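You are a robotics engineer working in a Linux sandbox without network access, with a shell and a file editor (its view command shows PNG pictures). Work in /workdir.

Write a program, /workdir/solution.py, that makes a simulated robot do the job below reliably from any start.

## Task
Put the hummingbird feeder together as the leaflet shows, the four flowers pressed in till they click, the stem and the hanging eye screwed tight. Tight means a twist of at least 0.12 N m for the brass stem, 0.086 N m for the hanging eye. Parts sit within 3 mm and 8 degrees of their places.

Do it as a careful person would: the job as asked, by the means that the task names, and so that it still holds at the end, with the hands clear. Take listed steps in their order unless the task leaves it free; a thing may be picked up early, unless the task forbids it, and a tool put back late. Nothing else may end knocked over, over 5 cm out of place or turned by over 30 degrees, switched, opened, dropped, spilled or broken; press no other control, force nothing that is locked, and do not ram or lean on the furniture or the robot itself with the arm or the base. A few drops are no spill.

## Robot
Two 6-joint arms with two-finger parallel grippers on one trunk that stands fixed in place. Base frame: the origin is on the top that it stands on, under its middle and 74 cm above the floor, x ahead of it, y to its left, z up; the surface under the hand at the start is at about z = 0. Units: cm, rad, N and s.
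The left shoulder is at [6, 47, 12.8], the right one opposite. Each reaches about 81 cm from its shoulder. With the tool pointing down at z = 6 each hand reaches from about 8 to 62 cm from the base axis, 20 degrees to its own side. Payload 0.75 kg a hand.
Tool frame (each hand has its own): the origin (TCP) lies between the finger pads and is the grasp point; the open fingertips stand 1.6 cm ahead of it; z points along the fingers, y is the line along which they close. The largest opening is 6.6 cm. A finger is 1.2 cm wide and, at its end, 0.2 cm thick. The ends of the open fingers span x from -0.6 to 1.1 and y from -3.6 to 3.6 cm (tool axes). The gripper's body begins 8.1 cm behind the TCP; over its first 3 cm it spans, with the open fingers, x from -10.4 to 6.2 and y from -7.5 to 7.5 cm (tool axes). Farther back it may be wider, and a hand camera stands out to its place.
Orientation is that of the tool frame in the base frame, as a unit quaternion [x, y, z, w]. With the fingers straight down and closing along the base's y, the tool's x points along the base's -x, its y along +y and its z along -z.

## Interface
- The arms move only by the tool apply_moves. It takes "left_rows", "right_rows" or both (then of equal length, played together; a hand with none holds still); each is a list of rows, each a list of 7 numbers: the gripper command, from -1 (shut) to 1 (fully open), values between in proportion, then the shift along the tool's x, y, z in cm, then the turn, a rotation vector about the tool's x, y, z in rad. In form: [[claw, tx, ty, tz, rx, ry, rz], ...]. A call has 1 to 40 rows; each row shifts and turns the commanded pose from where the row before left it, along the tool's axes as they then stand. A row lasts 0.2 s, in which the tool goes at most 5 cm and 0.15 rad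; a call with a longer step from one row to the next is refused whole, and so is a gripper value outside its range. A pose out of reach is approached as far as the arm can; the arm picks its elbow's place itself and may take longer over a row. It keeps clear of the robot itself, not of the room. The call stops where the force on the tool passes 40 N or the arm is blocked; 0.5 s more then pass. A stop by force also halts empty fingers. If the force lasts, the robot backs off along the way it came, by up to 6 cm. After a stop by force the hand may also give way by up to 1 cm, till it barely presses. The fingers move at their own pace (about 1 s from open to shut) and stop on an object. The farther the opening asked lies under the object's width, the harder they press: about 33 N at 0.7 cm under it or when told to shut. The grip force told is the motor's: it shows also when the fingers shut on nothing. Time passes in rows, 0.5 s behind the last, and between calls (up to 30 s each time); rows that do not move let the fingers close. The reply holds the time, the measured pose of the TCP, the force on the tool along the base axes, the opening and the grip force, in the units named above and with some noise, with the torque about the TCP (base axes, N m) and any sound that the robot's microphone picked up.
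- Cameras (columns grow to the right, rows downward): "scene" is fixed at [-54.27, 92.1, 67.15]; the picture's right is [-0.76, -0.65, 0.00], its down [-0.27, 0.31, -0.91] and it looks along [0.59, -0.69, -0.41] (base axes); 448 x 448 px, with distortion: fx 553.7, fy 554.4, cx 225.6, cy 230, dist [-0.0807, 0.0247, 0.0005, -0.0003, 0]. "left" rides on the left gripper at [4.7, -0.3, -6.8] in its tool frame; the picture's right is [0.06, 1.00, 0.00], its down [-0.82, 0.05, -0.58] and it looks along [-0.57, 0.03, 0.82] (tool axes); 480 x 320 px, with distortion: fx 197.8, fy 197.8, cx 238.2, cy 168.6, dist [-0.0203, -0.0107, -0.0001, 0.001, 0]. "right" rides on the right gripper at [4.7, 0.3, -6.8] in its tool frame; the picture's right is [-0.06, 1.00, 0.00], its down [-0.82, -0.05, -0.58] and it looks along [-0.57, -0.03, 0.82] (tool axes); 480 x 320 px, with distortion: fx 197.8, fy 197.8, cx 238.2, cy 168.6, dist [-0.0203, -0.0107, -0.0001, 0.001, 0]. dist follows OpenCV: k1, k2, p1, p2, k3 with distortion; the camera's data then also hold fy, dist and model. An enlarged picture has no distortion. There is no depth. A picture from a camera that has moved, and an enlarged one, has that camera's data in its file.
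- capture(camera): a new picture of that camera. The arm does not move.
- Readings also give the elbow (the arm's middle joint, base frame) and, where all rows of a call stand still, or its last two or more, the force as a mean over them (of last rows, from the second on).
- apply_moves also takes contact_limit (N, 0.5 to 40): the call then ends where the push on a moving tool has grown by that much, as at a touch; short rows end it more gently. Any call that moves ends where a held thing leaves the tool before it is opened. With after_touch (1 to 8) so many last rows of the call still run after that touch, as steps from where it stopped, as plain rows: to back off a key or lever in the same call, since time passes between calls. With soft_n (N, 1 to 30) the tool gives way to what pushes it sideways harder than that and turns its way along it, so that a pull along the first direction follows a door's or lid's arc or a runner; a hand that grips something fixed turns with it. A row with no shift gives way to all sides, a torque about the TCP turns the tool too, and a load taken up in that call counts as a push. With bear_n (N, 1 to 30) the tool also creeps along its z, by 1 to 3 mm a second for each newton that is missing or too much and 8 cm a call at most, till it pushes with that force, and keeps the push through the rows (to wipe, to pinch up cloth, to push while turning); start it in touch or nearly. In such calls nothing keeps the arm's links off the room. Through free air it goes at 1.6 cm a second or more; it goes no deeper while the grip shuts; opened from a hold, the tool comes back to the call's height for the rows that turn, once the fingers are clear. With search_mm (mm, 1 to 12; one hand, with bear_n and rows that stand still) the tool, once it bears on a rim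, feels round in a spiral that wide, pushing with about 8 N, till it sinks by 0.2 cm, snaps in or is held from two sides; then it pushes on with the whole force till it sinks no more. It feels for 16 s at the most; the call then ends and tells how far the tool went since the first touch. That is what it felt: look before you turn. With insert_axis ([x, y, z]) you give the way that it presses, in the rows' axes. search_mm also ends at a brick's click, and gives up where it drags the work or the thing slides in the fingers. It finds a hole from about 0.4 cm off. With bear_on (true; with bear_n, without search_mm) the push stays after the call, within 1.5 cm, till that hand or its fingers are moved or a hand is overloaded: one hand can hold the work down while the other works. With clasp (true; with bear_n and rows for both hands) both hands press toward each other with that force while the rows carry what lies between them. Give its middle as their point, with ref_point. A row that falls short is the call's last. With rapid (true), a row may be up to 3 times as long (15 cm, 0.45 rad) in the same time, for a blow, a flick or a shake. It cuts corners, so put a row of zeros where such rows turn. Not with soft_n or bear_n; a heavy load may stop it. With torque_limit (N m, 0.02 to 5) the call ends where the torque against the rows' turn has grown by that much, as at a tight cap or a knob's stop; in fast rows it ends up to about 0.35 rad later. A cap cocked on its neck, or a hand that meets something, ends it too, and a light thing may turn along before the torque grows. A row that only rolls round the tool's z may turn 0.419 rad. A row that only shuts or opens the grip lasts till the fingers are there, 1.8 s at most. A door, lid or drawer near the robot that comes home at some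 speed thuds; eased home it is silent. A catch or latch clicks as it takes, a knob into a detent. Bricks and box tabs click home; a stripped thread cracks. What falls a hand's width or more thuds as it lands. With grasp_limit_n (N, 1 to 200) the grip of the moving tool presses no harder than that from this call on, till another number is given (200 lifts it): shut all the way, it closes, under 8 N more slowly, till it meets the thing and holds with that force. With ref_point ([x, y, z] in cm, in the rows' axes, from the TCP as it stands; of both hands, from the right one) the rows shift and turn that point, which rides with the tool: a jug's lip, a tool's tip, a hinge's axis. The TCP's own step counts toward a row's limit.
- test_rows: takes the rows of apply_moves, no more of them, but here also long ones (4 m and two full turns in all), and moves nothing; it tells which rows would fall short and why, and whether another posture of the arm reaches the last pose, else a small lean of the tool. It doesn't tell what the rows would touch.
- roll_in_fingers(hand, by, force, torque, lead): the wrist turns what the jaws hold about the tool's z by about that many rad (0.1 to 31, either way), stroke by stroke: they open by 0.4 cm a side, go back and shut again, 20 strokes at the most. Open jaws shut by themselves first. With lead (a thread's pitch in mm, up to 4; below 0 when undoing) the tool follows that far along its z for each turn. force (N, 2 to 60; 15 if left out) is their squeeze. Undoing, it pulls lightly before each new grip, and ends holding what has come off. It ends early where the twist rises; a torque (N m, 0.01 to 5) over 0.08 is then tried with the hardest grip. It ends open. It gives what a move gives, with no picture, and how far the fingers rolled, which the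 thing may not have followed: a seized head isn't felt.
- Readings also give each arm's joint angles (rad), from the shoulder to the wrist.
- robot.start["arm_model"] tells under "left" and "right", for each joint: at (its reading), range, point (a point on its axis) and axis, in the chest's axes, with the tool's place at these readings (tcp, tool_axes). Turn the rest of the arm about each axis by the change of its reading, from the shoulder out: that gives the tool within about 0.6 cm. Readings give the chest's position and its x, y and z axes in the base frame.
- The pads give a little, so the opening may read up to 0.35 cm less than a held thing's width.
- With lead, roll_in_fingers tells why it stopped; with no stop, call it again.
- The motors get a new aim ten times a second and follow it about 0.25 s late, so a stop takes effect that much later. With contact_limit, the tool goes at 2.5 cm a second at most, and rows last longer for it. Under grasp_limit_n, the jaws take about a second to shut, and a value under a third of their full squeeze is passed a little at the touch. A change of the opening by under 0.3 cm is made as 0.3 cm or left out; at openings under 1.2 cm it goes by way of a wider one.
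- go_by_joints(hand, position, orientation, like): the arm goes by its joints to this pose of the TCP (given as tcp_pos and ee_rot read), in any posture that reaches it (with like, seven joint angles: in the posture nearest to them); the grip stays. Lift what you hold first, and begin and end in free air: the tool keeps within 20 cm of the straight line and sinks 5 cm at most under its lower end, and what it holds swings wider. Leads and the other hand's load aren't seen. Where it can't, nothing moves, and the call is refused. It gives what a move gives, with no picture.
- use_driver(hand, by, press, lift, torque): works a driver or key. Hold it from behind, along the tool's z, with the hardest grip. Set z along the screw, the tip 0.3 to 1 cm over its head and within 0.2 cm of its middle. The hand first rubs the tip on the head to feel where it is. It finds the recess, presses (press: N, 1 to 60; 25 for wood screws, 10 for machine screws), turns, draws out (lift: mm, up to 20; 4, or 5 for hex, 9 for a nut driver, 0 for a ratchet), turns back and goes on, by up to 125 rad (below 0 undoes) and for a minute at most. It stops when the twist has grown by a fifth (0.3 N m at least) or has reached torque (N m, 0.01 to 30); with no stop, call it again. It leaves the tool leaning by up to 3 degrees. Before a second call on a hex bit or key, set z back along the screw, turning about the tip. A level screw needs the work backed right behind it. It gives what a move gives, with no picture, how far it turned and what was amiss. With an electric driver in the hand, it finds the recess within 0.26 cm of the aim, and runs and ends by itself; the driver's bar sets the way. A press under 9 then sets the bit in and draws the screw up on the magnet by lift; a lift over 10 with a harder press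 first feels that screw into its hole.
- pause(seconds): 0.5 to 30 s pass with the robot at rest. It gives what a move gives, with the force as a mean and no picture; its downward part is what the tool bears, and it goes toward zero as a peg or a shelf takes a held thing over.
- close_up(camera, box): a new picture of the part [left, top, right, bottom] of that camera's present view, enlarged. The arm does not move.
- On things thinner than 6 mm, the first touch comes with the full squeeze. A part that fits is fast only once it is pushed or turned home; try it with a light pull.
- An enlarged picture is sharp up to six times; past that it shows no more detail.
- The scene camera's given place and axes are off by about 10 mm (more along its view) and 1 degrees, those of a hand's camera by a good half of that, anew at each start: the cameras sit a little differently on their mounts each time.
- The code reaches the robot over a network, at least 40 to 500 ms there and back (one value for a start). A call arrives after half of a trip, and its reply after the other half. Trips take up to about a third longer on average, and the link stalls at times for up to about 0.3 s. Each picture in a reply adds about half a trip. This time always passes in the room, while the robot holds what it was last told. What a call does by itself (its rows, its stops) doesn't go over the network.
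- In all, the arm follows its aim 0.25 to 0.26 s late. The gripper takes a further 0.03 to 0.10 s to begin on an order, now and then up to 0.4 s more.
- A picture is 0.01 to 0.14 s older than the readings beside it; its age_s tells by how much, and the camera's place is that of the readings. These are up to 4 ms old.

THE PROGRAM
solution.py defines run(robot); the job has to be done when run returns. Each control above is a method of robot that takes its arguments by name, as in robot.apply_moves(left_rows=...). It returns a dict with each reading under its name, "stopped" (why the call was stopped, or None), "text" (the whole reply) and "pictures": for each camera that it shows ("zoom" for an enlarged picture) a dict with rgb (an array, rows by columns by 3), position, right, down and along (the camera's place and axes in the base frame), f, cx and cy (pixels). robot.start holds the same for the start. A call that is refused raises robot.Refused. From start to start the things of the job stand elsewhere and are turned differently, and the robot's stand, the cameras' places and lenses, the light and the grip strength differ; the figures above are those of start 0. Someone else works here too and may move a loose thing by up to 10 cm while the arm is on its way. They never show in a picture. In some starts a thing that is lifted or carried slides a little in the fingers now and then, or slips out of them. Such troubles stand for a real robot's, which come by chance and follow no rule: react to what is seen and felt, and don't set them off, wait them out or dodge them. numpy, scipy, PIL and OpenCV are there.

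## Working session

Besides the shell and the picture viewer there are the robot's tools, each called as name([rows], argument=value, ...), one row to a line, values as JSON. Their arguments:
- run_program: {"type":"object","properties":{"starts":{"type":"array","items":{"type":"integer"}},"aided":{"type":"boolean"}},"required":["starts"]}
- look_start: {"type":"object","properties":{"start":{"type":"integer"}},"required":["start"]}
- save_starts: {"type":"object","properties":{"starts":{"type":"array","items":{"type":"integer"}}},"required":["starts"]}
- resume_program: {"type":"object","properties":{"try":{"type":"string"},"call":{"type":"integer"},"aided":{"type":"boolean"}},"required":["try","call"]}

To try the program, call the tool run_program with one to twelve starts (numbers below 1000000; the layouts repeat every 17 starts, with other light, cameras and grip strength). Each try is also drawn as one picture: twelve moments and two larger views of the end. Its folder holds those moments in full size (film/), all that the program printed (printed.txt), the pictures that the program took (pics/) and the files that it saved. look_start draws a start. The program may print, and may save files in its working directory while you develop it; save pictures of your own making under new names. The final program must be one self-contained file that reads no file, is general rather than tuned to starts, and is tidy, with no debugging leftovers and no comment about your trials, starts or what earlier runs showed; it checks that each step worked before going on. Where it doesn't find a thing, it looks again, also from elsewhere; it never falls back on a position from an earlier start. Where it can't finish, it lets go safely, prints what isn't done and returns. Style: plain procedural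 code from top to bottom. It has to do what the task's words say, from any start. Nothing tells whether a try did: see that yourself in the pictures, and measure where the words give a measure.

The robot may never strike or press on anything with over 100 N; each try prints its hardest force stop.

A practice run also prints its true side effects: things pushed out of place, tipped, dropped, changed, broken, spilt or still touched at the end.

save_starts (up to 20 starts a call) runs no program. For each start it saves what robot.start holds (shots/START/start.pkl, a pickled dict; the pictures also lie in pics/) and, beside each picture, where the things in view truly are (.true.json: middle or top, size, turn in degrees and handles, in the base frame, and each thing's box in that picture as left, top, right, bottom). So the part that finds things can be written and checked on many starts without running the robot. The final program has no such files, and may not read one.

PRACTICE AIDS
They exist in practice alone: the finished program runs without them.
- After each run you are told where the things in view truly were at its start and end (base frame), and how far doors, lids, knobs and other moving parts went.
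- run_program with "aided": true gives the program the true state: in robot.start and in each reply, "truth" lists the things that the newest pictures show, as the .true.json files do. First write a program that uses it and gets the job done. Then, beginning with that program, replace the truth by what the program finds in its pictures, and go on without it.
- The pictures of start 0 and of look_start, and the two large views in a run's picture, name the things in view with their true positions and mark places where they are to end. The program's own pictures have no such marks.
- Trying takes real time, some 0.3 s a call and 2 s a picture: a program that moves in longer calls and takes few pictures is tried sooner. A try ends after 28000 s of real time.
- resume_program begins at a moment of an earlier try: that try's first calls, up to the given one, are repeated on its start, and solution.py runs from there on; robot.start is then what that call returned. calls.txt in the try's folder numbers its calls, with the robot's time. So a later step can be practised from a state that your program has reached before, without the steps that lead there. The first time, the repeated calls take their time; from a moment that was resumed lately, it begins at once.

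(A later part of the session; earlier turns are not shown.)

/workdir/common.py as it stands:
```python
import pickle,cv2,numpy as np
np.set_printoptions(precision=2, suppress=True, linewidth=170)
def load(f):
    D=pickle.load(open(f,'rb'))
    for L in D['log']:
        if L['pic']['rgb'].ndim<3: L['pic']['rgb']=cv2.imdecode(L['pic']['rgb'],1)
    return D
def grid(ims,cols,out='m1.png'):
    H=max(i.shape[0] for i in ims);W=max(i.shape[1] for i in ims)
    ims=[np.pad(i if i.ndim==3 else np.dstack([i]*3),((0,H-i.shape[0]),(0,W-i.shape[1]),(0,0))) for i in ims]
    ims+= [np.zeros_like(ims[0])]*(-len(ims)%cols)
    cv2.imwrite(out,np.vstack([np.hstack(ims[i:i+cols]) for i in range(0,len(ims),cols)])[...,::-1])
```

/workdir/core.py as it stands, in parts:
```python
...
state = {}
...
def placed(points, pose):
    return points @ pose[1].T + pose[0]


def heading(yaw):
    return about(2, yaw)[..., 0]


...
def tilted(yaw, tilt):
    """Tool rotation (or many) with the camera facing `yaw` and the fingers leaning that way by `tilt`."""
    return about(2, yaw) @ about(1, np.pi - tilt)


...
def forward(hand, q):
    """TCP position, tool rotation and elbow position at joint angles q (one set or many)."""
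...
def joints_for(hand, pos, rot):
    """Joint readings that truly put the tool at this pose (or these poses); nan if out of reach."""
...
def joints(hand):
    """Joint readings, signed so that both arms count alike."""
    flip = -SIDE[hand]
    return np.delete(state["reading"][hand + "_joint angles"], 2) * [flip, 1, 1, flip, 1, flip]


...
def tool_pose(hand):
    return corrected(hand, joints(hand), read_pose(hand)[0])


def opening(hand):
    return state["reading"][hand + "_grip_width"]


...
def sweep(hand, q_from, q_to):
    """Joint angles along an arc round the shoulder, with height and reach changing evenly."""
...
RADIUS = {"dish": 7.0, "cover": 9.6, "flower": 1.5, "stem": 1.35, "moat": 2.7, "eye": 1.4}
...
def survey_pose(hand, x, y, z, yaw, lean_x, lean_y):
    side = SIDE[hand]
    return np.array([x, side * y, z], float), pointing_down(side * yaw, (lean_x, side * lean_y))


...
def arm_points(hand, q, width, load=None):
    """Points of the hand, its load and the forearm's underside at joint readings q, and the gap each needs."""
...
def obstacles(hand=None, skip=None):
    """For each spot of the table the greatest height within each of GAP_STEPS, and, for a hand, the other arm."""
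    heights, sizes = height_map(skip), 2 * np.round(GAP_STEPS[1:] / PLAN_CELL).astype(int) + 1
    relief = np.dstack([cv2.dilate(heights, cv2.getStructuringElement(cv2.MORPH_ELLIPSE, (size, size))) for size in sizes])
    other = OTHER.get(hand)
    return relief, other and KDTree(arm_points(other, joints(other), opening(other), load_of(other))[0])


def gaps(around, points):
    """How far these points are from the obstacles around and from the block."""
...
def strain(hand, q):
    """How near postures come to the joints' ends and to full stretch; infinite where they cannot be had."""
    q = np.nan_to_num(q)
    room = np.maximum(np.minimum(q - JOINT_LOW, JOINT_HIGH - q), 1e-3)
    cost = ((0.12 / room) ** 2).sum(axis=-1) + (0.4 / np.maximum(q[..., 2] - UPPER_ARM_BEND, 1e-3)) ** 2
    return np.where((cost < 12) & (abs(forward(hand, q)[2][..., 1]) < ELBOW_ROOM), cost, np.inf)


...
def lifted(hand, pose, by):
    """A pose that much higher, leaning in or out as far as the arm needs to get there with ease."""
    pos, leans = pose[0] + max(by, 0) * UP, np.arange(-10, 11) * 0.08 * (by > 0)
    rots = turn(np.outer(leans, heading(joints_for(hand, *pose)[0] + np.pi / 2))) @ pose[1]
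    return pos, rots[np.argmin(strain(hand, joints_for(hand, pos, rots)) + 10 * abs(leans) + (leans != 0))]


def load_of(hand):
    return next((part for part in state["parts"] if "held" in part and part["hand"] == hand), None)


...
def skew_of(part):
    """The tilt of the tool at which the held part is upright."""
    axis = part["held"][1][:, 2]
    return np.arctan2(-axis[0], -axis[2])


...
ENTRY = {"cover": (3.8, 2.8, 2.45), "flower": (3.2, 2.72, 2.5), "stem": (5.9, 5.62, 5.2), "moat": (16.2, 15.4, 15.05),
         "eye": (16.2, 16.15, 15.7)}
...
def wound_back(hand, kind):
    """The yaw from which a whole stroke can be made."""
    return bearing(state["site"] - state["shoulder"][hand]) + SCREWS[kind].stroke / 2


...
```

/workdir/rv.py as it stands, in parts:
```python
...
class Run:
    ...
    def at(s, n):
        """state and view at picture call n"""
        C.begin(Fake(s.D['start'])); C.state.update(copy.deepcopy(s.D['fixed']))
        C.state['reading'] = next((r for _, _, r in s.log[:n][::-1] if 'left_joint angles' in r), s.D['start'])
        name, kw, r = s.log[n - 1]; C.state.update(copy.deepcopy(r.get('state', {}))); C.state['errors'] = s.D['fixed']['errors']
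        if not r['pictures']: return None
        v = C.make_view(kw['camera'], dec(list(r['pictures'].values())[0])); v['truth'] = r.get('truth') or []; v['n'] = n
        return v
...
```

```bash
cd /workdir; cat src/j_assembly.py
```

```text
# ---------------------------------------------------------------- putting the feeder together

SEAT = {"dish": 0.0, "cover": 2.1, "flower": 2.35, "stem": 4.8, "moat": 13.3, "eye": 15.3}  # height of each part's foot
# Heights of a part's foot: where it meets its seat if it is out of line, where it has gone in, and where it is taken to.
ENTRY = {"cover": (3.8, 2.8, 2.45), "flower": (3.2, 2.72, 2.5), "stem": (5.9, 5.62, 5.2), "moat": (16.2, 15.4, 15.05),
         "eye": (16.2, 16.15, 15.7)}
MISSES = [(0, 0), (0, 0), (0.15, 0), (-0.15, 0), (0, 0.15), (0, -0.15)]
PITCH = 0.1
Screw = namedtuple("Screw", "stroke twist turns")  # the wrist's stroke, the twist that ends it, turns from entry to seat
SCREWS = {"stem": Screw(4.6, 0.065, 6), "eye": Screw(np.pi, 0.1, 7)}
TIGHT, TIGHTEST = 0.16, 0.22  # N m as read, with the wrist's friction


def fitted(kind=None):
    return [part for part in state["parts"] if "seat" in part and kind in (None, part["kind"])]


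def note_feeder(pose):
    state["feeder"] = pose[0] * [1, 1, 0], about(2, bearing(pose[1][:, 0]))
    state["site"] = state["feeder"][0]
    for part in fitted():
        part["pose"] = compose(state["feeder"], part["seat"])


def note_fitted(part, spot):
    """From now on the part goes with the feeder, its foot on this spot of it."""
    part["seat"] = spot, about(2, bearing(part["pose"][1][:, 0]) - bearing(state["feeder"][1][:, 0]))
    note_feeder(state["feeder"])


def feeder_shape():
    return shape(*[(kind, round(part["seat"][0][2], 1)) for kind in ("cover", "dish", "stem", "moat") for part in fitted(kind)])


def cover_turn(pose, view):
    """The feeder's pose, turned about its axis till the cover's spokes and ports suit the picture."""
    marks = dict(feeder_shape(), edges=cover_marks() + SEAT["cover"] * np.eye(9)[2])
    found = search(marks, [(pose[0], pose[1] @ about(2, angle)) for angle in np.arange(-26, 27) * 0.03], view, 0)
    return max(found, key=lambda each: each[0] - 0.1 * np.sum(turn_between(pose[1], each[1][1]) ** 2))[1]


def sight_feeder(views, within=1.5):
    """Where these pictures show the feeder, as far as it is built."""
    held = [part_points(part) for part in state["parts"] if "held" in part]
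    whole, give, heights = hiding(views[-1], held), ([1, 1, 0.3], [0.015, 0.015, 0.1]), np.outer(range(-2, 3), UP)
    pose = locate(feeder_shape(), [shifted(state["feeder"], 0.3 * by) for by in heights], [whole], within, *give)[0]
    if fitted("cover"):
        pose = cover_turn(pose, whole)
    flowers = [placed(skin("flower"), compose(pose, part["seat"])) for part in fitted("flower")]
    views = [hiding(view, held + flowers) for view in views[::-1]]
    pose, share = locate(feeder_shape(), [shifted(pose, 0.15 * by) for by in heights], views, 0.6, *give)
    if share < 0.3:
        raise Trouble("the feeder is not where it was")
    note_feeder(pose)
    return pose


def watch(hand):
    """Set a hand so that its camera sees the feeder from the side."""
    yaws, heights = (each.ravel() for each in np.meshgrid(YAWS, [9, 13, 17]))
    pos = state["site"] - 20 * heading(yaws) + np.outer(heights, UP)
    set_claw(hand, FULL_OPENING)
    travel(hand, cheapest(hand, pos, tilted(yaws, 0.35), FULL_OPENING, 0.1 * heights - np.cos(yaws + SIDE[hand] * np.pi / 2)))


def sight_across(view, part):
    """Where the other hand's camera sees a held part."""
    pose, axes = compose(tool_pose(part["hand"]), part["held"]), camera(view)[1]
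    poses = [shifted(pose, depth * axes[:, 2]) for depth in np.arange(-3, 4) * 0.35]
    pose, share = locate(single(part["kind"]), poses, [view], 1.5, 0.7, 0.05, axes)
    if share < 0.3:
        raise Trouble("the other hand's camera does not see the %s" % part["kind"])
    return pose


def aim(hand, part, entry, viewer):
    """The tool pose that sets the held part on a spot of the feeder, in line with it; both are taken from one picture."""
    if viewer == hand:
        views = look(hand, np.vstack([surroundings(part, 0.3), placed(circle(1, 0) + entry, state["feeder"])]))
        seen = sight_held(views[0], part)
    else:
        sight_held(capture(hand), part)
        views = look(viewer, np.vstack([surroundings(part, 0.3), part_points(fitted("dish")[0])]))
        seen = sight_across(views[0], part)
    feeder, tool, foot = sight_feeder(views), tool_pose(hand), part["held"][0]
    rot = turn(np.cross(tool[1] @ part["held"][1][:, 2], feeder[1][:, 2] if viewer == hand else UP)) @ tool[1]
    return placed(foot, tool) + placed(entry, feeder) - seen[0] - rot @ foot, rot


def hold_feeder(hand):
    """Press on the cover with shut fingers, between two flowers and leaning away from the stem."""
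    gap, turned = (each.ravel() for each in np.meshgrid(np.pi / 4 + np.arange(4) * np.pi / 2, np.arange(-4, 5) * 0.15))
    spots = placed(5.6 * heading(gap) + (SEAT["cover"] + 1.05) * UP, state["feeder"])
    yaws, point = gap + bearing(state["feeder"][1][:, 0]) + turned, TIP - [0.55, 0, 0]
    rot, own_side = tilted(yaws, -0.66), np.cos(yaws - bearing(state["shoulder"][hand] - state["site"]))
    pos, rot = cheapest(hand, spots - rot @ point + 0.6 * UP, rot, 0, 2 * turned ** 2 - 3 * own_side)
    set_claw(hand, 0)
    travel(hand, (pos + 3 * UP, rot))
    if land(hand, (pos - 0.6 * UP, rot), point, 1.5, 15, 0.25, 1.5):
        raise Trouble("the %s hand does not meet the cover" % hand)


def enter(hand, part, spot, yaws, viewer):
    """Bring the held part down till it has gone into its seat, above a spot of the feeder."""
    kind, (top, inside, bottom) = part["kind"], ENTRY[part["kind"]]
    entry, rot = spot + top * UP, tilted(yaws, skew_of(part))
    pos = placed(entry, state["feeder"]) - rot @ part["held"][0]
    aside = (RADIUS[kind] + 0.3 + 3.3 * max(-skew_of(part), 0)) * (viewer == hand) * heading(yaws)
    aside += (2.0 if viewer == hand else 3.6) * UP
    cost = effort(hand, pos, rot, GRIPS[kind].wide, obstacles(hand, fitted("stem")[0] if kind in ("moat", "eye") else None))
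    cost += np.minimum(strain(hand, joints_for(hand, pos + aside, rot)), 20)
    if not np.isfinite(cost.min()):
        raise Trouble("the %s hand finds no room to fit the %s" % (hand, kind))
    pos, rot, aside = (each[cost.argmin()] for each in (pos, rot, aside))
    travel(hand, lifted(hand, (pos + aside, rot), 1))
    if kind in SCREWS:
        sight_feeder([capture(hand)])
        hold_feeder(OTHER[hand])
    for miss in MISSES:
        go(hand, (pos + aside, rot))
        pos, rot = aim(hand, part, entry, viewer)
        goal, foot = (pos + about(2, bearing(rot[:, 0]))[:, :2] @ miss, rot), part["held"][0]
        land(hand, goal, foot, 2.6 if kind == "cover" else 1.2, 10, 0.25, top - bottom)
        if placed(foot, goal)[2] - placed(foot, tool_pose(hand))[2] > top - inside and (kind not in SCREWS or in_line(part)):
            return
        go(hand, raised(hand, goal, aside[2]))
    raise Trouble("the %s does not go into its seat" % kind)


def in_line(part):
    """Whether the held stem or eye stands on the feeder's axis."""
    views = look(part["hand"], surroundings(part, 1.5))
    seen = sight_held(views[0], part)
    return np.linalg.norm(placed(seen[0], inverse(sight_feeder(views)))[:2]) < 0.3


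def choose_site():
    """The spot for the feeder that both arms reach best, with as few small parts in the way as may be."""
    dish = loose("dish")[0]
    spots = np.vstack([np.pad(PLAN[::2, ::2].reshape(-1, 2), ((0, 0), (0, 1))), dish["pose"][0] * [1, 1, 0]])
    cost = sum(0.12 * np.maximum(reach_of(hand, spots) - 48, 0) ** 2 for hand in HANDS)
    cost[-1] -= 2
    for mask, room in ((state["fixtures"] > 0, 12.8), (on_block(PLAN), 7.8), (~state["table"], 10)):
        cost += 50 * np.maximum(room - distance_transform_edt(~mask, sampling=PLAN_CELL)[plan_cells(spots)], 0)
    for peg in placed(PEGS, state["block"]):
        cost += 50 * np.maximum(12 - np.linalg.norm((spots - peg)[:, :2], axis=1), 0)
    for part in state["parts"]:
        distance = np.linalg.norm((spots - centre(part))[:, :2], axis=1)
        if part["kind"] == "cover":
            cost += 50 * np.maximum(RADIUS["cover"] + RADIUS["dish"] + 1 - distance, 0)
        elif part is not dish:
            cost += distance < in_the_way(part)
    return spots[cost.argmin()]


def in_the_way(part):
    """How near to the feeder's middle a loose part is under the cover or too close to it for the fingers."""
    return RADIUS["cover"] + RADIUS[part["kind"]] + 1


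def set_dish():
    if not loose("dish"):
        raise Trouble("no dish is to be seen")
    dish = loose("dish")[0]
    state["site"] = site = choose_site()
    small = loose("flower") + loose("moat") + loose("eye") + [stem for stem in loose("stem") if tipped(stem["pose"]) > 0.5]
    blocking = [part for part in small if np.linalg.norm((centre(part) - site)[:2]) < in_the_way(part)
                or not np.isfinite(grip_cost(part))]
    while blocking:
        part = min(blocking, key=grip_cost)
        put_aside(take(part)[0], part)
        blocking = [other for other in blocking if other is not part]
    if np.linalg.norm((centre(dish) - site)[:2]) > 0.5:
        put_down(take(dish)[0], dish, site[None])
    state["feeder"] = dish["pose"]
    note_fitted(dish, np.zeros(3))
    dish["fast"] = True


def fit_cover():
    hand, cover = fetch("cover")
    watch(OTHER[hand])
    spoke = tilted(YAWS, skew_of(cover)) @ cover["held"][1] @ heading(np.pi / 4)
    enter(hand, cover, np.zeros(3), YAWS[np.cos(4 * (bearing(spoke) - 1.1)) > 0.4], OTHER[hand])
    foot = cover["held"][0]
    sink(hand, foot, placed(foot, tool_pose(hand))[2] - 1.2, 10, 0.2)
    let_go(hand, cover)
    state["feeder"] = state["feeder"][0], cover["pose"][1]
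    note_fitted(cover, SEAT["cover"] * UP)
    sight_feeder([capture(hand)])
    cover["fast"] = True


def clicked():
    return any("snap" in line or "click" in line for line in state["heard"])


def set_flower():
    """Stand a flower in the free port that is farthest from the hand's shoulder."""
    hand, flower = fetch("flower")
    taken = [part["seat"][0] for part in fitted("flower")]
    free = [port * [1, 1, 0] for port in PORTS if all(np.linalg.norm((port - spot)[:2]) > 1 for spot in taken)]
    port = min(free, key=lambda port: reach_of(hand, placed(port, state["feeder"])))
    state["heard"].clear()
    enter(hand, flower, port, YAWS, hand)
    let_go(hand, flower)
    note_fitted(flower, port + SEAT["flower"] * UP)
    flower["fast"] = clicked()


def press_flower(flower):
    """Press a flower that stands in its port till it clicks, with the tips of the shut fingers."""
    hand = min(HANDS, key=lambda hand: np.linalg.norm(tool_pose(hand)[0] - flower["pose"][0]))
    yaws, tilts = (each.ravel() for each in np.meshgrid(YAWS, [-0.15, 0, 0.15, 0.3]))
    rot, boss = tilted(yaws, tilts), 2.1 * UP
    extra = 60 * tilts ** 2 + 0.5 * np.linalg.norm(turn_between(tool_pose(hand)[1], rot), axis=1)
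    pos, rot = cheapest(hand, placed(boss, flower["pose"]) - rot @ TIP, rot, 0, extra, flower)
    set_claw(hand, GRIPS["flower"].wide)
    travel(hand, (pos + 2.5 * UP, rot))
    views = look(hand, surroundings(flower, 0.5))
    sight_feeder(views)
    goal = placed(boss, sight_standing(views, flower)) - rot @ TIP, rot
    set_claw(hand, 0)
    state["heard"].clear()
    if land(hand, goal, TIP, 1.2, 10, 0.25, 1.0):
        raise Trouble("the fingers missed the flower")
    for _ in range(12):
        if not clicked() and push(hand) < 31:
            bear(hand, push(hand) + 5)
    flower["presses"] = flower.get("presses", 0) + 1
    flower["fast"] = clicked() or flower["presses"] > 1
    ease(hand)
    withdraw(hand)


def fit_flower():
    waiting = [flower for flower in fitted("flower") if not flower.get("fast")]
    if waiting:
        press_flower(waiting[0])
    else:
        set_flower()


def wound_back(hand, kind):
    """The yaw from which a whole stroke can be made."""
    return bearing(state["site"] - state["shoulder"][hand]) + SCREWS[kind].stroke / 2


def screwing_grip(hand, part, pose):
    """The tool pose that grips a part on its thread, wound back; the eye is taken by the flats beside its ring."""
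    yaw = wound_back(hand, part["kind"])
    if part["kind"] == "eye":
        yaw += min(wrapped(bearing(pose[1][:, 0]) + np.pi / 8 * np.array([-1, 1, 7, 9]) - yaw), key=abs)
    return grip_poses(part["kind"], pose, yaw, 0.0)


def regrip(hand, part):
    """Look how a part stands on its thread and take hold of it afresh."""
    go(hand, raised(hand, screwing_grip(hand, part, part["pose"]), 0.8))
    seen = sight_standing(look(hand, surroundings(part, 0.5)), part)
    goal = screwing_grip(hand, part, seen)
    state["feeder"] = shifted(state["feeder"], seen[0] - part["pose"][0])
    part["pose"] = seen
    note_fitted(part, part["seat"][0])
    settle(hand, goal, TIP, 0.1)
    sink(hand, TIP, placed(TIP, goal)[2], 11, 0.25)
    set_claw(hand, 0, grasp_limit_n=200)
    if abs(opening(hand) - GRIPS[part["kind"]].width) > 0.6:
        raise Trouble("the fingers missed the %s" % part["kind"])


def screw_down(hand, part):
    """Turn the part that the hand grips on its thread, stroke by stroke, till it stops twice at its seat."""
    kind, screw, stops = part["kind"], SCREWS[part["kind"]], 0
    for _ in range(30):
        press(OTHER[hand], 15)
        press(hand, 7)
        before = joints(hand)[5]
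        stopped = roll(hand, screw.stroke, PAD, 0.14, torque_limit=screw.twist)
        angle = joints(hand)[5] - before
        part["turns"] = part.get("turns", 0) + angle / (2 * np.pi)
        left = screw.turns - part["turns"]
        part["seat"] = UP * (SEAT[kind] + PITCH * max(left, 0)), part["seat"][1] @ about(2, -angle)
        note_feeder(state["feeder"])
        ease(hand)
        set_claw(hand, GRIPS[kind].wide)
        stops = stops + 1 if stopped else 0
        if (stops > 1 and angle < 1.2 and left < 2) or left < -3:
            return
        roll(hand, -angle, PAD)
        regrip(hand, part)
    raise Trouble("the %s does not come to its seat" % kind)


def tighten_stem(hand):
    """The shaft is too thin for the full twist, so take the eight-sided foot from the side and swing round it."""
    point, foot = TIP + [0.55, 0, 0], (SEAT["stem"] + 0.5) * UP
    yaws = bearing(state["site"] - state["shoulder"][hand]) + np.arange(0.5, -0.65, -0.05)
    rots = tilted(yaws, 0.68)
    set_claw(hand, 4.6)
    go(hand, lifted(hand, tool_pose(hand), 7))
    spots = placed(foot, sight_feeder([capture(hand)])) - rots @ point
    travel(hand, (spots[0] - 10 * rots[0][:, 2], rots[0]))
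    press(OTHER[hand], 22)
    go(hand, (spots[0] - 3 * rots[0][:, 2], rots[0]))
    spots = placed(foot, sight_feeder([capture(hand)])) - rots @ point
    go(hand, (spots[0], rots[0]))
    settle(hand, (spots[0], rots[0]), point, 0.1)
    set_claw(hand, 0, grasp_limit_n=200)
    if abs(opening(hand) - 2.6) > 0.4:
        raise Trouble("the fingers missed the stem's foot")
    route, on_flats = joints_for(hand, spots, rots) + aimed_joints(hand) - joints(hand), 0
    for step in range(1, len(route) - 1, 2):
        drive(hand, route[step:step + 2], rest=2)
        on_flats += bool(on_flats or opening(hand) < 2.59)
        if on_flats > 4:
            break
    set_claw(hand, 4.6)
    pos, rot = tool_pose(hand)
    go(hand, (pos - 10 * rot[:, 2], rot))


def tighten_eye(hand, eye):
    """Twist the eye in small steps till the wrist feels it tight; that twist goes through the stem's thread as well."""
    press(OTHER[hand], 22)
    regrip(hand, eye)
    twists = [0, 0, 0]
    while len(twists) < 19 and np.mean(twists[-3:]) < TIGHTEST:
        roll(hand, 0.09, PAD, 0.05, rest=2)
        twists.append(state["reading"][hand + "_moment"][2])
    set_claw(hand, GRIPS["eye"].wide)
    withdraw(hand)
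    if np.convolve(twists, np.ones(3) / 3).max() < TIGHT:
        raise Trouble("the eye does not get tight")


def fit_screw(kind):
    """Set the stem or the eye on its thread and screw it tight, with the other hand holding the feeder down."""
    if fitted(kind):
        part = fitted(kind)[0]
        hand = part["hand"]
        set_claw(hand, GRIPS[kind].wide)
        travel(hand, lifted(hand, screwing_grip(hand, part, part["pose"]), LENGTH[kind] - GRIPS[kind].along + 2))
        sight_feeder([capture(hand)])
        hold_feeder(OTHER[hand])
        regrip(hand, part)
    else:
        hand, part = fetch(kind)
        enter(hand, part, np.zeros(3), np.array([wound_back(hand, kind)]), hand)
        part["pose"] = compose(tool_pose(hand), part.pop("held"))
        note_fitted(part, UP * (SEAT[kind] + PITCH * SCREWS[kind].turns))
    screw_down(hand, part)
    if kind == "stem":
        tighten_stem(hand)
    else:
        tighten_eye(hand, part)
    part["fast"] = True
    ease(OTHER[hand])
    withdraw(OTHER[hand])
    park(OTHER[hand])


def fit_moat():
    hand, moat = fetch("moat")
    enter(hand, moat, np.zeros(3), YAWS, hand)
    go(hand, shifted(tool_pose(hand), -1.0 * UP))
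    sink(hand, moat["held"][0], SEAT["moat"] - 1, 9, 0.25)
    let_go(hand, moat)
    views = look(hand, surroundings(moat, 1.0))
    seen = placed(sight_standing(views, moat)[0], inverse(sight_feeder(views)))
    if np.linalg.norm(seen - SEAT["moat"] * UP) > 0.7:
        raise Trouble("the moat does not sit on the stem's shoulder")
    note_fitted(moat, SEAT["moat"] * UP)
    moat["fast"] = True
```

```bash
cd /workdir; cat seg.sh; cat rv.py; cat cl.py; cat tr.py; cat ed.py; ls runs | tail -8; ls runs/034_start7
```

```text
#!/bin/bash
# seg.sh run from to : trace lines between call numbers
awk -v a=$2 -v b=$3 '{ if ($1 ~ /^[0-9]+$/) n=$1; if (n>=a && n<=b && NF) print }' runs/$1/printed.txt | sed -E 's/ +/ /g; s/ grip \{.*//; s/\[ /[/g; s/ \]/]/g' | cut -c1-${4:-150}
"""view fits of a full run: python3 rv.py run n1 n2 ..."""
from off import *
from common import grid
import copy
class Run:
    def __init__(s, name):
        s.name = name; s.D = pickle.load(open(glob.glob('runs/%s/log.pkl' % name)[0], 'rb')); s.log = s.D['log']
    def at(s, n):
        """state and view at picture call n"""
        C.begin(Fake(s.D['start'])); C.state.update(copy.deepcopy(s.D['fixed']))
        C.state['reading'] = next((r for _, _, r in s.log[:n][::-1] if 'left_joint angles' in r), s.D['start'])
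        name, kw, r = s.log[n - 1]; C.state.update(copy.deepcopy(r.get('state', {}))); C.state['errors'] = s.D['fixed']['errors']
        if not r['pictures']: return None
        v = C.make_view(kw['camera'], dec(list(r['pictures'].values())[0])); v['truth'] = r.get('truth') or []; v['n'] = n
        return v
    def events(s, n): return [e for e in s.D['events'] if e[0] == n]
def full(v, items, k=2, text=''):
    im = cv2.resize(np.clip(v['rgb'], 0, 255).astype(np.uint8), None, fx=k, fy=k, interpolation=cv2.INTER_CUBIC)
    for (m, p), cl in zip(items, [(0, 255, 255), (255, 0, 255), (0, 255, 0)] * 3):
        for x, y in (C.outline(m, p, v)[2] + .5) * k - .5: cv2.circle(im, (int(x * 8), int(y * 8)), 7, cl, -1, cv2.LINE_AA, 3)
    cv2.putText(im, text, (2, 14), 0, 0.5, (255, 255, 255), 1, cv2.LINE_AA); return im
def items_of(R, n):
    out = []
    for _, name, pose, kind in R.events(n):
        if name in ('sight_held', 'sight_loose', 'sight_standing', 'sight_across'): out.append((C.single(kind), pose))
        if name == 'sight_feeder': out.append((C.shape(*[(k, round(p['seat'][0][2], 1)) for k in ('cover', 'dish', 'stem', 'moat') for p in C.fitted(k)]), pose))
    return out
if __name__ == '__main__':
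    ims = []; crop = False
    for a in sys.argv[1:]:
        if a == '-c': crop = True
        elif '_' in a: R = Run(a)
        else:
            v = R.at(int(a)); it = items_of(R, int(a))
            ims.append(draw(v, it[:1], 400, text=a) if crop else full(v, it, 1.5, R.name + ' ' + a))
    grid(ims, 4 if crop else 2)
"""raw calls: cl.py run a b [hand]"""
from rv import *
R=Run(sys.argv[1])
for n in range(int(sys.argv[2]),int(sys.argv[3])+1):
    name,kw,r=R.log[n-1]
    try: R.at(n)
    except KeyError: pass
    hs=[h for h in C.HANDS if h+'_rows' in kw] or sys.argv[4:]
    print(n,name[:7],'%.1f'%r.get('clock',0),*['%s rows %d tip %s push %.1f w %.2f F %s M %s'%(h[0],len(kw.get(h+'_rows',[])),C.placed(C.TIP,C.tool_pose(h)),C.push(h),C.opening(h),r[h+'_wrist_force'],r[h+'_moment']) for h in (C.HANDS if '-b' in sys.argv else hs) if h+'_moment' in r],*r['heard'],(r.get('stopped') or '')[:60])
"""truth of one kind over a run, printed when it changes: tr.py run kind [from] [to]"""
import pickle,sys,numpy as np
D=pickle.load(open('runs/%s/log.pkl'%sys.argv[1],'rb')); seen=[]
a=int(sys.argv[3]) if len(sys.argv)>3 else 0; b=int(sys.argv[4]) if len(sys.argv)>4 else 9999
for n,(name,kw,r) in enumerate(D['log'],1):
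    for t in r.get('truth') or []:
        if sys.argv[2] in t['name']:
            k=np.array(t['centre']+[t['tilt']/20])
            if not any(abs(k-s).max()<float(sys.argv[5] if len(sys.argv)>5 else 0.15) for s in seen[-8:]):
                seen.append(k)
                if a<=n<=b: print(n,t['centre'],'t',t['tilt'],'yaw',t['yaw'])
def sub(f,a,b,n=1):
    f='/workdir/src/'+f if '/' not in f else f
    import glob; f=glob.glob(f+'*')[0]
    s=open(f).read(); assert s.count(a)>=1,(f,a); open(f,'w').write(s.replace(a,b) if n==0 else s.replace(a,b,n))
def cut(f,start,end):
    import glob; f=glob.glob('/workdir/src/'+f+'*')[0]
    s=open(f).read(); i=s.index(start); j=s.index(end,i+1) if end else len(s); t=s[i:j]; open(f,'w').write(s[:i]+s[j:]); return t
def put(f,name,text):
    """replace a whole top-level function"""
    import glob,re; f=glob.glob('/workdir/src/'+f+'*')[0]
    s=open(f).read(); i=s.index('def %s('%name); m=re.search(r'\n\n\n(?=\S)',s[i:]); j=i+m.start() if m else len(s.rstrip('\n'))
    open(f,'w').write(s[:i]+text.strip('\n')+s[j:])
033_start8
033_start9
034_start0
034_start14
034_start15
034_start16
034_start2
034_start7
calls.txt
film
film.png
log.pkl
pics
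printed.txt
solution.py
```

```bash
cd /workdir; for s in 0 7 14 2 16 15; do echo "== $s"; grep -n -E "Setback|Not done|put together|not clear|calls " runs/034_start$s/printed.txt | cut -c1-150; done
```

```text
== 0
193:Setback: the moat does not sit on the stem's shoulder
199:Setback: no moat is to be seen
205:Setback: no moat is to be seen
211:Setback: no moat is to be seen
217:Setback: no moat is to be seen
223:Setback: no moat is to be seen
229:Setback: no moat is to be seen
235:Setback: no moat is to be seen
241:Setback: no moat is to be seen
247:Setback: no moat is to be seen
253:Setback: no moat is to be seen
259:Setback: no moat is to be seen
261:Not done: moat, eye
305: calls 1456 real 2979 cpu 159 clock 3005.7
== 7
191:Setback: the right arm finds no way
207:Setback: the right arm finds no way
223:Setback: the right arm finds no way
239:Setback: the right arm finds no way
255:Setback: the right arm finds no way
271:Setback: the right arm finds no way
287:Setback: the right arm finds no way
303:Setback: the right arm finds no way
319:Setback: the right arm finds no way
397:The feeder is put together.
441: calls 2055 real 4153 cpu 156 clock 3393.1
== 14
131:Setback: the stem does not sit in the fingers as it should
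186:Setback: the right arm was stopped: stopped in row 4 (left hand): the force on the tool passed its limit at 91 N (the readings are from after the 
211:Setback: the right arm finds no way
239:Setback: the right hand finds no room to fit the eye
255:Setback: the right arm finds no way
271:Setback: the right hand finds no room to fit the eye
287:Setback: the right hand finds no room to fit the eye
303:Setback: the right hand finds no room to fit the eye
319:Setback: the right hand finds no room to fit the eye
335:Setback: the right arm finds no way
351:Setback: the right hand finds no room to fit the eye
367:Setback: the right hand finds no room to fit the eye
372:Not done: eye
416: calls 1932 real 3682 cpu 182 clock 3779.8
== 2
186:Setback: the right arm was stopped: stopped in row 1 (right hand): the held thing left the tool; the commanded pose is now the measured one
339:Setback: the eye does not come to its seat
462:The feeder is put together.
506: calls 2569 real 5459 cpu 119 clock 3266.3
== 16
12:Setback: the left arm was stopped: stopped in row 5 (left hand): the held thing left the tool; the commanded pose is now the measured one
61:Setback: the flower is not where it was
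133:Setback: the stem does not sit in the fingers as it should
299:The feeder is put together.
343: calls 1480 real 3560 cpu 143 clock 2526.9
== 15
73:Setback: the flower is not where it was
252:Setback: the eye does not go into its seat
282:Setback: the fingers missed the eye
288:Setback: no eye is to be seen
294:Setback: no eye is to be seen
300:Setback: no eye is to be seen
306:Setback: no eye is to be seen
312:Setback: no eye is to be seen
318:Setback: no eye is to be seen
324:Setback: no eye is to be seen
330:Setback: no eye is to be seen
336:Setback: no eye is to be seen
338:Not done: eye
382: calls 1783 real 3711 cpu 241 clock 3342.8
```

```bash
cd /workdir; ./seg.sh 034_start7 0 900 140 | tail -100
```

```text
 439 662 sight_held: 0.75 flower [20.05 0.24 6.13] t2 | true t6 err [-0.65 0.04 0.13] held [-0.18 0.06 2.75] ax [0.24 -0.02]
 439 662 sight_feeder: 0.66 cover [17.92 -0.52 3.31] t1 | true t0 err [-0.78 -0.02 -0.19] lean [-0.02 0.]
 439 662 aim: move [2.52 0.13 -1.88] true z -1.50
 453 679 sink: True gap 0.00 R tip [22.74 0.29 3.74] push 4.4 w 2.65
 455 682 press_flower =====
 461 689 sight_feeder: 0.64 cover [17.81 -0.46 3.33] t0 | true t0 err [-0.79 0.04 -0.17] lean [-0. 0.]
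 461 689 sight_standing: 0.86 flower [22.44 0.29 3.49] t0 | true t0 err [-0.76 0.09 -0.01]
 474 704 heard: snap
 476 707 sink: False gap 0.97 R tip [22.4 0.31 4.46] push 15.2 w 0.00
 479 710 fit_screw =====
 479 710 take stem
 484 720 identify: right 1.74 stem [22.27 -14.18 7.24] t0 | true t0 err [-0.63 0.22 -0.06]
 487 722 sight_standing: 0.81 stem [22.3 -14.19 7.19] t0 | true t0 err [-0.6 0.21 -0.11]
 494 730 sink: True gap -0.02 R tip [22.19 -14.3 6.87] push 1.2 w 4.00
 497 733 sight_held: 0.73 stem [22.19 -14.14 10.59] t2 | true t1 err [-0.51 0.36 -0.31] held [0.09 -0.03 7.1] ax [-0.01 0.01]
 497 733 take: R tip [22.08 -14.41 10.44] push -6.5 w 1.31 True skew 0.01 foot [0.09 -0.03 7.1]
 497 733 enter stem
 499 741 sight_feeder: 0.71 cover [17.81 -0.45 3.29] t0 | true t0 err [-0.79 0.05 -0.21] lean [-0.01 -0.]
 499 741 hold_feeder =====
 518 769 sink: False gap 1.50 L tip [21.02 3.62 3.49] push 16.9 w 0.00
 520 770 sight_held: 0.71 stem [16.32 -1.21 13.16] t0 | true t1 err [-0.98 -0.11 -0.34] held [0.09 0. 7.12] ax [-0.02 0.]
 520 770 sight_feeder: 0.68 cover [17.82 -0.52 3.29] t0 | true t0 err [-0.78 0.08 -0.21] lean [-0. 0.]
 520 770 aim: move [1.64 -0.07 -1.73] true [1.38 -0.16 -1.9]
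 529 781 sink: True gap 0.03 R tip [18.04 -0.39 10.63] push 3.8 w 1.31
 530 781 sight_held: 0.72 stem [17.78 -0.59 10.76] t1 | true t1 err [-0.92 -0.09 -0.44] held [0.21 0.01 7.12] ax [-0.04 0.01]
 530 781 sight_feeder: 0.62 cover [17.87 -0.59 3.52] t0 | true t1 err [-0.83 0.01 0.02] lean [0.01 -0.]
 530 781 in_line: True
 530 781 screw_down =====
 532 796 roll: q5 2.25 Mz 0.05 R tip [17.8 -0.22 10.47] push 14.6 w 1.31 other 19
 539 804 sight_standing: 0.69 stem [17.69 -0.39 10.94] t0 | true t0 err [-0.81 0.01 -0.06]
 544 810 sink: True gap 0.03 R tip [17.8 -0.3 10.67] push 1.9 w 4.00
 547 824 roll: q5 2.27 Mz 0.08 R tip [17.66 -0.23 10.54] push 11.6 w 1.29 other 18
 553 831 sight_standing: 0.76 stem [17.62 -0.36 10.88] t0 | true t0 err [-0.78 0.04 -0.12]
 560 839 sink: True gap -0.07 R tip [17.7 -0.35 10.52] push 1.3 w 3.98
 562 854 roll: q5 2.27 Mz 0.07 R tip [17.65 -0.3 10.33] push 6.7 w 1.31 other 18
 570 862 sight_standing: 0.77 stem [17.57 -0.38 10.81] t0 | true t0 err [-0.73 0.02 -0.09]
 579 873 sink: True gap 0.05 R tip [17.61 -0.38 10.56] push 2.9 w 4.00
 582 888 roll: q5 2.28 Mz 0.08 R tip [17.56 -0.28 10.44] push 13.1 w 1.31 other 16
 589 894 sight_standing: 0.75 stem [17.5 -0.34 10.77] t0 | true t0 err [-0.8 0.06 -0.03]
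 598 906 sink: True gap -0.07 R tip [17.58 -0.48 10.4] push 0.9 w 4.00
 603 923 roll: q5 2.27 Mz 0.08 R tip [17.6 -0.38 10.19] push 12.2 w 1.31 other 17
 610 930 sight_standing: 0.69 stem [17.48 -0.39 10.69] t0 | true t0 err [-0.82 0.01 -0.01]
 611 932 sink: True gap -0.06 R tip [17.38 -0.61 10.33] push 0.9 w 4.00
 615 948 roll: q5 2.27 Mz 0.07 R tip [17.59 -0.62 10.21] push 13.3 w 1.31 other 18
 621 955 sight_standing: 0.74 stem [17.43 -0.44 10.65] t0 | true t0 err [-0.77 0.06 -0.05]
 625 959 sink: True gap -0.02 R tip [17.33 -0.55 10.33] push 0.9 w 4.00
 629 976 roll: q5 2.27 Mz 0.08 R tip [17.5 -0.51 10.06] push 4.2 w 1.29 other 18
 634 982 sight_standing: 0.76 stem [17.34 -0.42 10.51] t0 | true t0 err [-0.76 -0.02 -0.09]
 640 990 sink: True gap 0.01 R tip [17.14 -0.42 10.22] push 0.2 w 3.98
 643 1005 roll: q5 2.27 Mz 0.05 R tip [17.45 -0.57 10.12] push 7.1 w 1.31 other 18
 649 1012 sight_standing: 0.76 stem [17.24 -0.46 10.42] t0 | true t0 err [-0.76 0.04 -0.08]
 652 1015 sink: True gap -0.01 R tip [17.28 -0.46 10.12] push 2.3 w 4.00
 655 1017 stopped: stopped in row 9 (right hand): the torque grew by the amount asked; the commanded pose is 
 655 1021 roll: q5 -1.22 Mz -0.12 R tip [17.27 -0.41 10.09] push 3.6 w 1.29 other 1
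 660 1025 sight_standing: 0.79 stem [17.27 -0.47 10.55] t0 | true t0 err [-0.73 0.03 0.05]
 673 1039 sink: True gap -0.04 R tip [17.17 -0.66 10.21] push -2.5 w 3.98
 682 1046 stopped: stopped in row 3 (right hand): the torque grew by the amount asked; the commanded pose is 
 682 1047 roll: q5 -2.25 Mz -0.06 R tip [17.23 -0.58 10.18] push 5.8 w 1.31 other 1
 683 1048 tighten_stem =====
 686 1051 sight_feeder: 0.72 cover [17.28 -0.58 3.22] t0 | true t0 err [-0.82 0.02 -0.28] lean [0. 0.01]
 696 1068 bear: 22 L tip [20.96 2.9 3.49] push 20.7 w 0.00
 698 1069 sight_feeder: 0.57 cover [17.43 -0.64 3.42] t0 | true t0 err [-0.67 0.16 0.02] lean [0.01 0.]
 721 1109 fit_moat =====
 721 1109 take moat
 729 1133 identify: left 1.80 moat [7.45 13.23 0.84] t1 | true t0 err [-0.85 0.23 -0.16]
 732 1135 sight_standing: 0.85 moat [7.48 13.21 0.91] t1 | true t0 err [-0.82 0.21 -0.09]
 742 1147 sink: True gap 0.01 L tip [7.44 13.18 0.62] push 1.0 w 6.60
 746 1150 sight_held: 0.79 moat [7.42 13.44 4.77] t0 | true t0 err [-0.88 0.24 -0.03] held [0.19 0.07 2.25] ax [-0.01 -0.01]
 746 1150 take: L tip [7.41 13.31 4.47] push -8.5 w 5.20 True skew 0.01 foot [0.19 0.07 2.25]
 746 1150 enter moat
 751 1157 sight_held: 0.77 moat [19.63 1.49 19.79] t1 | true t0 err [-0.67 0.39 -0.11] held [0.21 0.08 2.25] ax [-0.01 -0.01]
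 751 1157 sight_feeder: 0.77 cover [16.84 -0.17 3.41] t0 | true t0 err [-0.76 0.33 0.01] lean [0.01 0.01]
 751 1157 aim: move [3.04 -0.81 -2.63] true [3.04 -0.76 -2.7]
 766 1174 sink: True gap 0.03 L tip [16.79 -0.36 15.74] push -0.3 w 5.17
 775 1184 sink: False gap 0.88 L tip [16.79 -0.43 13.88] push 10.7 w 5.17
 781 1188 sight_standing: 0.82 moat [16.86 -0.25 14.17] t1 | true t0 err [-0.74 0.35 -0.13]
 781 1188 sight_feeder: 0.52 cover [16.82 -0.38 3.45] t0 | true t0 err [-0.78 0.32 -0.05] lean [-0. -0.]
 781 1188 fit_screw =====
 781 1188 take eye
 787 1208 identify: right 1.58 eye [37.77 -15.97 0.72] t103 | true t105 err [-0.53 0.33 0.02]
 790 1212 sight_standing: 0.75 eye [37.78 -16.01 0.71] t103 | true t105 err [-0.52 0.29 0.01]
 796 1220 sink: True gap 0.05 R tip [37.83 -14.64 0.61] push 3.1 w 3.98
 800 1222 sight_held: 0.73 eye [37.74 -16.33 3.56] t105 | true t105 err [-0.46 0.17 -0.24] held [1.12 0.02 1.53] ax [-0.92 -0.01]
 800 1222 take: R tip [37.76 -14.89 3.61] push -7.7 w 1.96 False skew 1.18 foot [1.12 0.02 1.53]
 800 1222 put_down eye
 808 1242 sink: False gap 1.14 R tip [35.08 -17.02 0.85] push 10.7 w 1.93
 813 1248 put_down: eye [35.04 -16.92 2.15] t0 | true t0 err [-0.86 1.08 -0.05]
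 813 1248 take eye
 820 1262 identify: right 1.45 eye [35.4 -17.76 2.06] t1 | true t0 err [-0.5 0.24 -0.14]
 823 1265 sight_standing: 0.72 eye [35.38 -17.8 2.12] t2 | true t0 err [-0.52 0.2 -0.08]
 831 1274 sink: True gap -0.02 R tip [35.32 -17.81 0.31] push 0.6 w 4.05
 835 1277 sight_held: 0.73 eye [35.2 -18.03 5.55] t2 | true t1 err [-0.6 0.17 -0.05] held [0.21 0.01 1.89] ax [0.03 0.01]
 835 1277 take: R tip [35.21 -18.06 3.74] push -6.7 w 1.77 True skew -0.03 foot [0.21 0.01 1.89]
 835 1277 enter eye
Setback: the right arm finds no way
 835 1277 free_hands =====
 836 1279 put_down eye
 843 1290 sink: False gap 1.08 R tip [37.37 -27.29 0.3] push 9.4 w 1.77
 848 1295 put_down: eye [37.42 -27.23 2.15] t0 | true t0 err [-0.38 0.27 -0.05]
 852 1302 look_around =====
```

```bash
cd /workdir; cat off.py; cat > t4.py <<'E'
from rv import *
R=Run(sys.argv[1]); n=int(sys.argv[2]); R.at(n)
hand='right'; part=C.load_of(hand)
print(C.state['site'], part['kind'], C.joints(hand), C.tool_pose('left')[0])
kind='eye'; yaws=np.array([C.wound_back(hand,kind)]); entry=C.ENTRY[kind][0]*C.UP; rot=C.tilted(yaws,C.skew_of(part))
pos=C.placed(entry,C.state['feeder'])-rot@part['held'][0]
aside=(C.RADIUS[kind]+0.3)*C.heading(yaws)+2*C.UP
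goal=C.lifted(hand,((pos+aside)[0],rot[0]),1)
print(goal[0], C.joints_for(hand,*goal), C.strain(hand,C.joints_for(hand,*goal)))
start, around = C.tool_pose(hand), C.obstacles(hand)
for detour in (False,True):
  for height in range(3,34,3):
    ends=[C.lifted(hand,p,height-p[0][2]) for p in (start,goal)]
    stops=[C.joints_for(hand,*p) for p in ends]
    if detour: stops.insert(1, C.joints_for(hand, *C.survey_pose(hand, 28, 20, height, -0.8, 0, 0)))
    if np.isnan(stops).any(): print(height,'nan'); continue
    route=np.vstack([C.sweep(hand,a,b) for a,b in zip(stops,stops[1:])])
    points,need=C.arm_points(hand,route,C.opening(hand),part)
    g=np.minimum(C.gaps(around,points),points[...,2])-need
    i=np.unravel_index(g.argmin(),g.shape)
    print(detour,height,'room %.2f'%g.min(),i,len(route),points[i],need[i[1]],'elbow',abs(C.forward(hand,route)[2][:,1]).max().round(1))
E
python3 t4.py 034_start7 835
```

```text
"""offline helpers: load a run's log and rebuild views"""
import pickle, cv2, numpy as np, glob, importlib, sys
import core as C
np.set_printoptions(precision=2, suppress=True, linewidth=170)
def path(s): return glob.glob('runs/03[01]_start%d/log.pkl' % s)[0]
class Fake:
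    def __init__(s, st): s.start = st
def dec(p): return dict(p, rgb=cv2.imdecode(p['rgb'], 1)[..., ::-1].copy())
def load(f):
    D = pickle.load(open(f, 'rb'))
    C.begin(Fake(D['start']))
    views = []; truth = {}; last = None
    for n, (name, kw, r) in enumerate(D['log']):
        if 'left_joint angles' in r: C.state['reading'] = r
        for c, p in r['pictures'].items():
            h = kw.get('camera')
            if h in C.HANDS:
                p = dec(p); v = C.make_view(h, p); v['n'] = n + 1; v['truth'] = r.get('truth'); v['next'] = next((q['truth'] for _, _, q in D['log'][n + 1:n + 2] if q.get('truth')), []); views.append(v)
        for t in r.get('truth') or []: truth[(t['name'], tuple(t['centre']))] = t
    return D, views, list(truth.values())

def tpose(t, kind):
    """true pose from a truth record (upright or simple cases)"""
    c = np.array(t['centre'], float); R = C.about(2, np.radians(t['yaw'])) @ C.about(0, np.radians(t['tilt']))
    return c - R @ (C.UP * C.LENGTH[kind] / 2), R
def draw(v, items, size=300, pad=1.25, col=(0, 255, 255), text=''):
    """crop round the shapes with outlines drawn"""
    P = [C.outline(m, p, v)[2] for m, p in items]; A = np.vstack(P)
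    if len(A) < 3: return np.zeros((size, size, 3), np.uint8)
    c = (A.min(0) + A.max(0)) / 2; r = max(np.ptp(A, axis=0).max() / 2 * pad, 8); k = size / 2 / r
    M = np.array([[k, 0, size / 2 - k * c[0]], [0, k, size / 2 - k * c[1]]])
    im = cv2.warpAffine(np.clip(v['rgb'], 0, 255).astype(np.uint8), M, (size, size), flags=cv2.INTER_CUBIC)
    im = (255 * (im / 255.) ** 0.75).astype(np.uint8)
    for Q, cl in zip(P, [col, (255, 0, 255), (0, 255, 0), (255, 255, 255)] * 5):
        for x, y in Q @ M[:, :2].T + M[:, 2]: cv2.circle(im, (int(x * 8), int(y * 8)), 6, cl, -1, cv2.LINE_AA, 3)
    cv2.putText(im, text, (2, 11), 0, 0.38, (255, 255, 255), 1, cv2.LINE_AA)
    return im
[16.83 -0.37  0.  ] eye [ 0.76  0.32  1.75  0.03  1.07 -0.22] [32.62 38.23 25.5 ]
[14.94  0.06 21.07] [ 1.38  0.43  1.02 -0.01  1.67 -1.53] 0.36045080419592174
False 3 room -0.80 (np.int64(22), np.int64(513)) 23 [ 3.01  0.26 34.25] 1.3 elbow 36.6
False 6 room -0.80 (np.int64(22), np.int64(513)) 23 [ 3.01  0.26 34.25] 1.3 elbow 36.8
False 9 room -0.80 (np.int64(22), np.int64(513)) 23 [ 3.01  0.26 34.25] 1.3 elbow 37.6
False 12 room -0.80 (np.int64(22), np.int64(513)) 23 [ 3.01  0.26 34.25] 1.3 elbow 38.2
False 15 room -0.80 (np.int64(22), np.int64(513)) 23 [ 3.01  0.26 34.25] 1.3 elbow 38.7
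False 18 room -0.80 (np.int64(22), np.int64(513)) 23 [ 3.01  0.26 34.25] 1.3 elbow 39.0
False 21 room -0.80 (np.int64(22), np.int64(513)) 23 [ 3.01  0.26 34.25] 1.3 elbow 39.1
False 24 room -0.80 (np.int64(22), np.int64(513)) 23 [ 3.01  0.26 37.18] 1.3 elbow 39.0
False 27 room -0.80 (np.int64(23), np.int64(513)) 24 [ 3.01  0.26 40.18] 1.3 elbow 38.6
False 30 room -1.05 (np.int64(23), np.int64(513)) 24 [ 2.81 -0.76 42.97] 1.3 elbow 38.0
False 33 room -0.80 (np.int64(24), np.int64(490)) 26 [ 3.01 -0.79 44.26] 1.3 elbow 36.9
True 3 room -0.80 (np.int64(29), np.int64(513)) 31 [ 3.09  0.29 34.18] 1.3 elbow 38.6
True 6 room -0.80 (np.int64(29), np.int64(513)) 31 [ 3.09  0.29 34.19] 1.3 elbow 39.9
True 9 room -0.80 (np.int64(29), np.int64(513)) 31 [ 3.09  0.29 34.2 ] 1.3 elbow 41.0
True 12 room -0.80 (np.int64(29), np.int64(513)) 31 [ 3.09  0.29 34.21] 1.3 elbow 41.9
True 15 room -0.80 (np.int64(29), np.int64(513)) 31 [ 3.09  0.29 34.23] 1.3 elbow 42.6
True 18 room -0.80 (np.int64(29), np.int64(513)) 31 [ 3.09  0.29 34.24] 1.3 elbow 43.1
True 21 room -0.80 (np.int64(29), np.int64(513)) 31 [ 3.09  0.29 34.25] 1.3 elbow 43.4
True 24 room -0.80 (np.int64(29), np.int64(513)) 31 [ 3.09  0.29 37.18] 1.3 elbow 43.4
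True 27 room -0.80 (np.int64(29), np.int64(513)) 31 [ 3.09  0.29 40.18] 1.3 elbow 43.2
True 30 room -1.05 (np.int64(31), np.int64(513)) 32 [ 2.81 -0.76 42.97] 1.3 elbow 42.8
True 33 room -0.80 (np.int64(31), np.int64(489)) 34 [ 3.09 -1.06 45.77] 1.3 elbow 42.0
```

```bash
cd /workdir; ./seg.sh 034_start7 1640 2100 130 | grep -v -E "sink: True" | tail -62
```

```text
1658 2910 sink: False gap 0.38 R tip [16.87 -0.71 16.] push 12.9 w 1.75
1660 2910 sight_held: 0.65 eye [16.72 -0.69 17.66] t1 | true t0 err [-0.98 0.11 -0.44] held [0.15 0.02 2.03] ax [0.04 0.01]
1660 2910 sight_feeder: 0.63 cover [16.79 -0.82 3.45] t1 | true t0 err [-0.81 0.08 -0.05] lean [0.01 0.01]
1660 2910 in_line: True
1660 2910 screw_down =====
1661 2918 roll: q5 1.56 Mz 0.09 R tip [17.02 -0.68 15.84] push 18.9 w 1.75 other 16
1669 2925 sight_standing: 0.74 eye [16.86 -0.71 17.98] t2 | true t0 err [-0.74 0.09 -0.02]
1691 2953 roll: q5 1.53 Mz 0.05 R tip [16.75 -0.66 15.86] push 13.3 w 1.75 other 17
1699 2960 sight_standing: 0.73 eye [16.94 -0.75 17.98] t1 | true t0 err [-0.66 0.05 -0.02]
1717 2984 roll: q5 1.52 Mz 0.09 R tip [16.78 -0.62 16.13] push 7.8 w 1.77 other 18
1723 2989 sight_standing: 0.72 eye [16.84 -0.71 17.87] t1 | true t0 err [-0.76 0.09 -0.03]
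1747 3020 roll: q5 1.51 Mz 0.08 R tip [16.9 -0.61 15.81] push 13.0 w 1.75 other 17
1754 3026 sight_standing: 0.68 eye [16.8 -0.63 17.92] t1 | true t0 err [-0.8 0.07 0.02]
1776 3055 roll: q5 1.80 Mz 0.04 R tip [16.86 -0.53 15.92] push 6.9 w 1.84 other 17
1783 3062 sight_standing: 0.75 eye [16.78 -0.56 17.81] t1 | true t0 err [-0.72 0.04 0.01]
1804 3090 roll: q5 1.50 Mz 0.05 R tip [16.7 -0.51 15.87] push 12.2 w 1.77 other 18
1811 3097 sight_standing: 0.73 eye [16.79 -0.57 17.75] t1 | true t0 err [-0.71 0.03 -0.05]
1829 3121 roll: q5 1.48 Mz 0.07 R tip [16.63 -0.48 15.85] push 12.1 w 1.77 other 17
1836 3127 sight_standing: 0.72 eye [16.69 -0.52 17.64] t1 | true t0 err [-0.81 0.08 -0.06]
1857 3155 roll: q5 1.48 Mz 0.09 R tip [16.8 -0.62 15.79] push 16.3 w 1.77 other 17
1863 3160 sight_standing: 0.72 eye [16.66 -0.66 17.65] t1 | true t0 err [-0.74 0.04 -0.05]
1879 3183 roll: q5 1.48 Mz 0.09 R tip [16.73 -0.73 15.72] push 13.6 w 1.77 other 18
1886 3189 sight_standing: 0.72 eye [16.64 -0.76 17.55] t1 | true t0 err [-0.76 0.04 -0.05]
1902 3210 roll: q5 1.45 Mz 0.05 R tip [16.72 -0.82 15.62] push 8.2 w 1.77 other 17
1908 3217 sight_standing: 0.73 eye [16.65 -0.85 17.5] t1 | true t0 err [-0.85 0.05 -0.1]
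1930 3247 roll: q5 1.42 Mz 0.06 R tip [16.86 -0.7 15.34] push 11.4 w 1.75 other 17
1938 3254 sight_standing: 0.74 eye [16.66 -0.75 17.46] t1 | true t0 err [-0.84 0.05 -0.04]
1961 3284 roll: q5 1.44 Mz 0.03 R tip [16.77 -0.67 15.24] push 12.1 w 1.75 other 17
1969 3291 sight_standing: 0.69 eye [16.69 -0.68 17.49] t0 | true t0 err [-0.81 0.12 -0.01]
1991 3313 stopped: stopped in row 3 (right hand): the torque grew by the amount asked; the commanded pose is 
1991 3314 roll: q5 -1.45 Mz -0.14 R tip [16.7 -0.58 15.63] push 5.5 w 1.77 other 1
1996 3318 sight_standing: 0.76 eye [16.68 -0.62 17.35] t1 | true t0 err [-0.82 0.08 -0.15]
2019 3341 stopped: stopped in row 3 (right hand): the torque grew by the amount asked; the commanded pose is 
2019 3342 roll: q5 -1.38 Mz -0.11 R tip [16.73 -0.66 15.23] push 0.8 w 1.75 other 1
2020 3343 tighten_eye =====
2027 3348 bear: 22 L tip [20.84 1.82 3.46] push 22.7 w 0.00
2030 3350 sight_standing: 0.73 eye [16.87 -0.88 17.41] t1 | true t0 err [-0.73 0.02 -0.09]
2040 3361 roll: q5 -1.32 Mz 0.20 R tip [16.8 -0.89 15.46] push 3.0 w 1.75 other 22
2041 3362 roll: q5 -1.23 Mz 0.19 R tip [16.81 -0.88 15.45] push -0.1 w 1.75 other 22
2042 3364 roll: q5 -1.14 Mz 0.24 R tip [16.81 -0.88 15.47] push 3.0 w 1.75 other 21
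2043 3365 roll: q5 -1.05 Mz 0.24 R tip [16.8 -0.89 15.46] push -0.7 w 1.75 other 21
2051 3382 free_hands =====
The feeder is put together.
 calls 2055 real 4153 cpu 156 clock 3393.1
```

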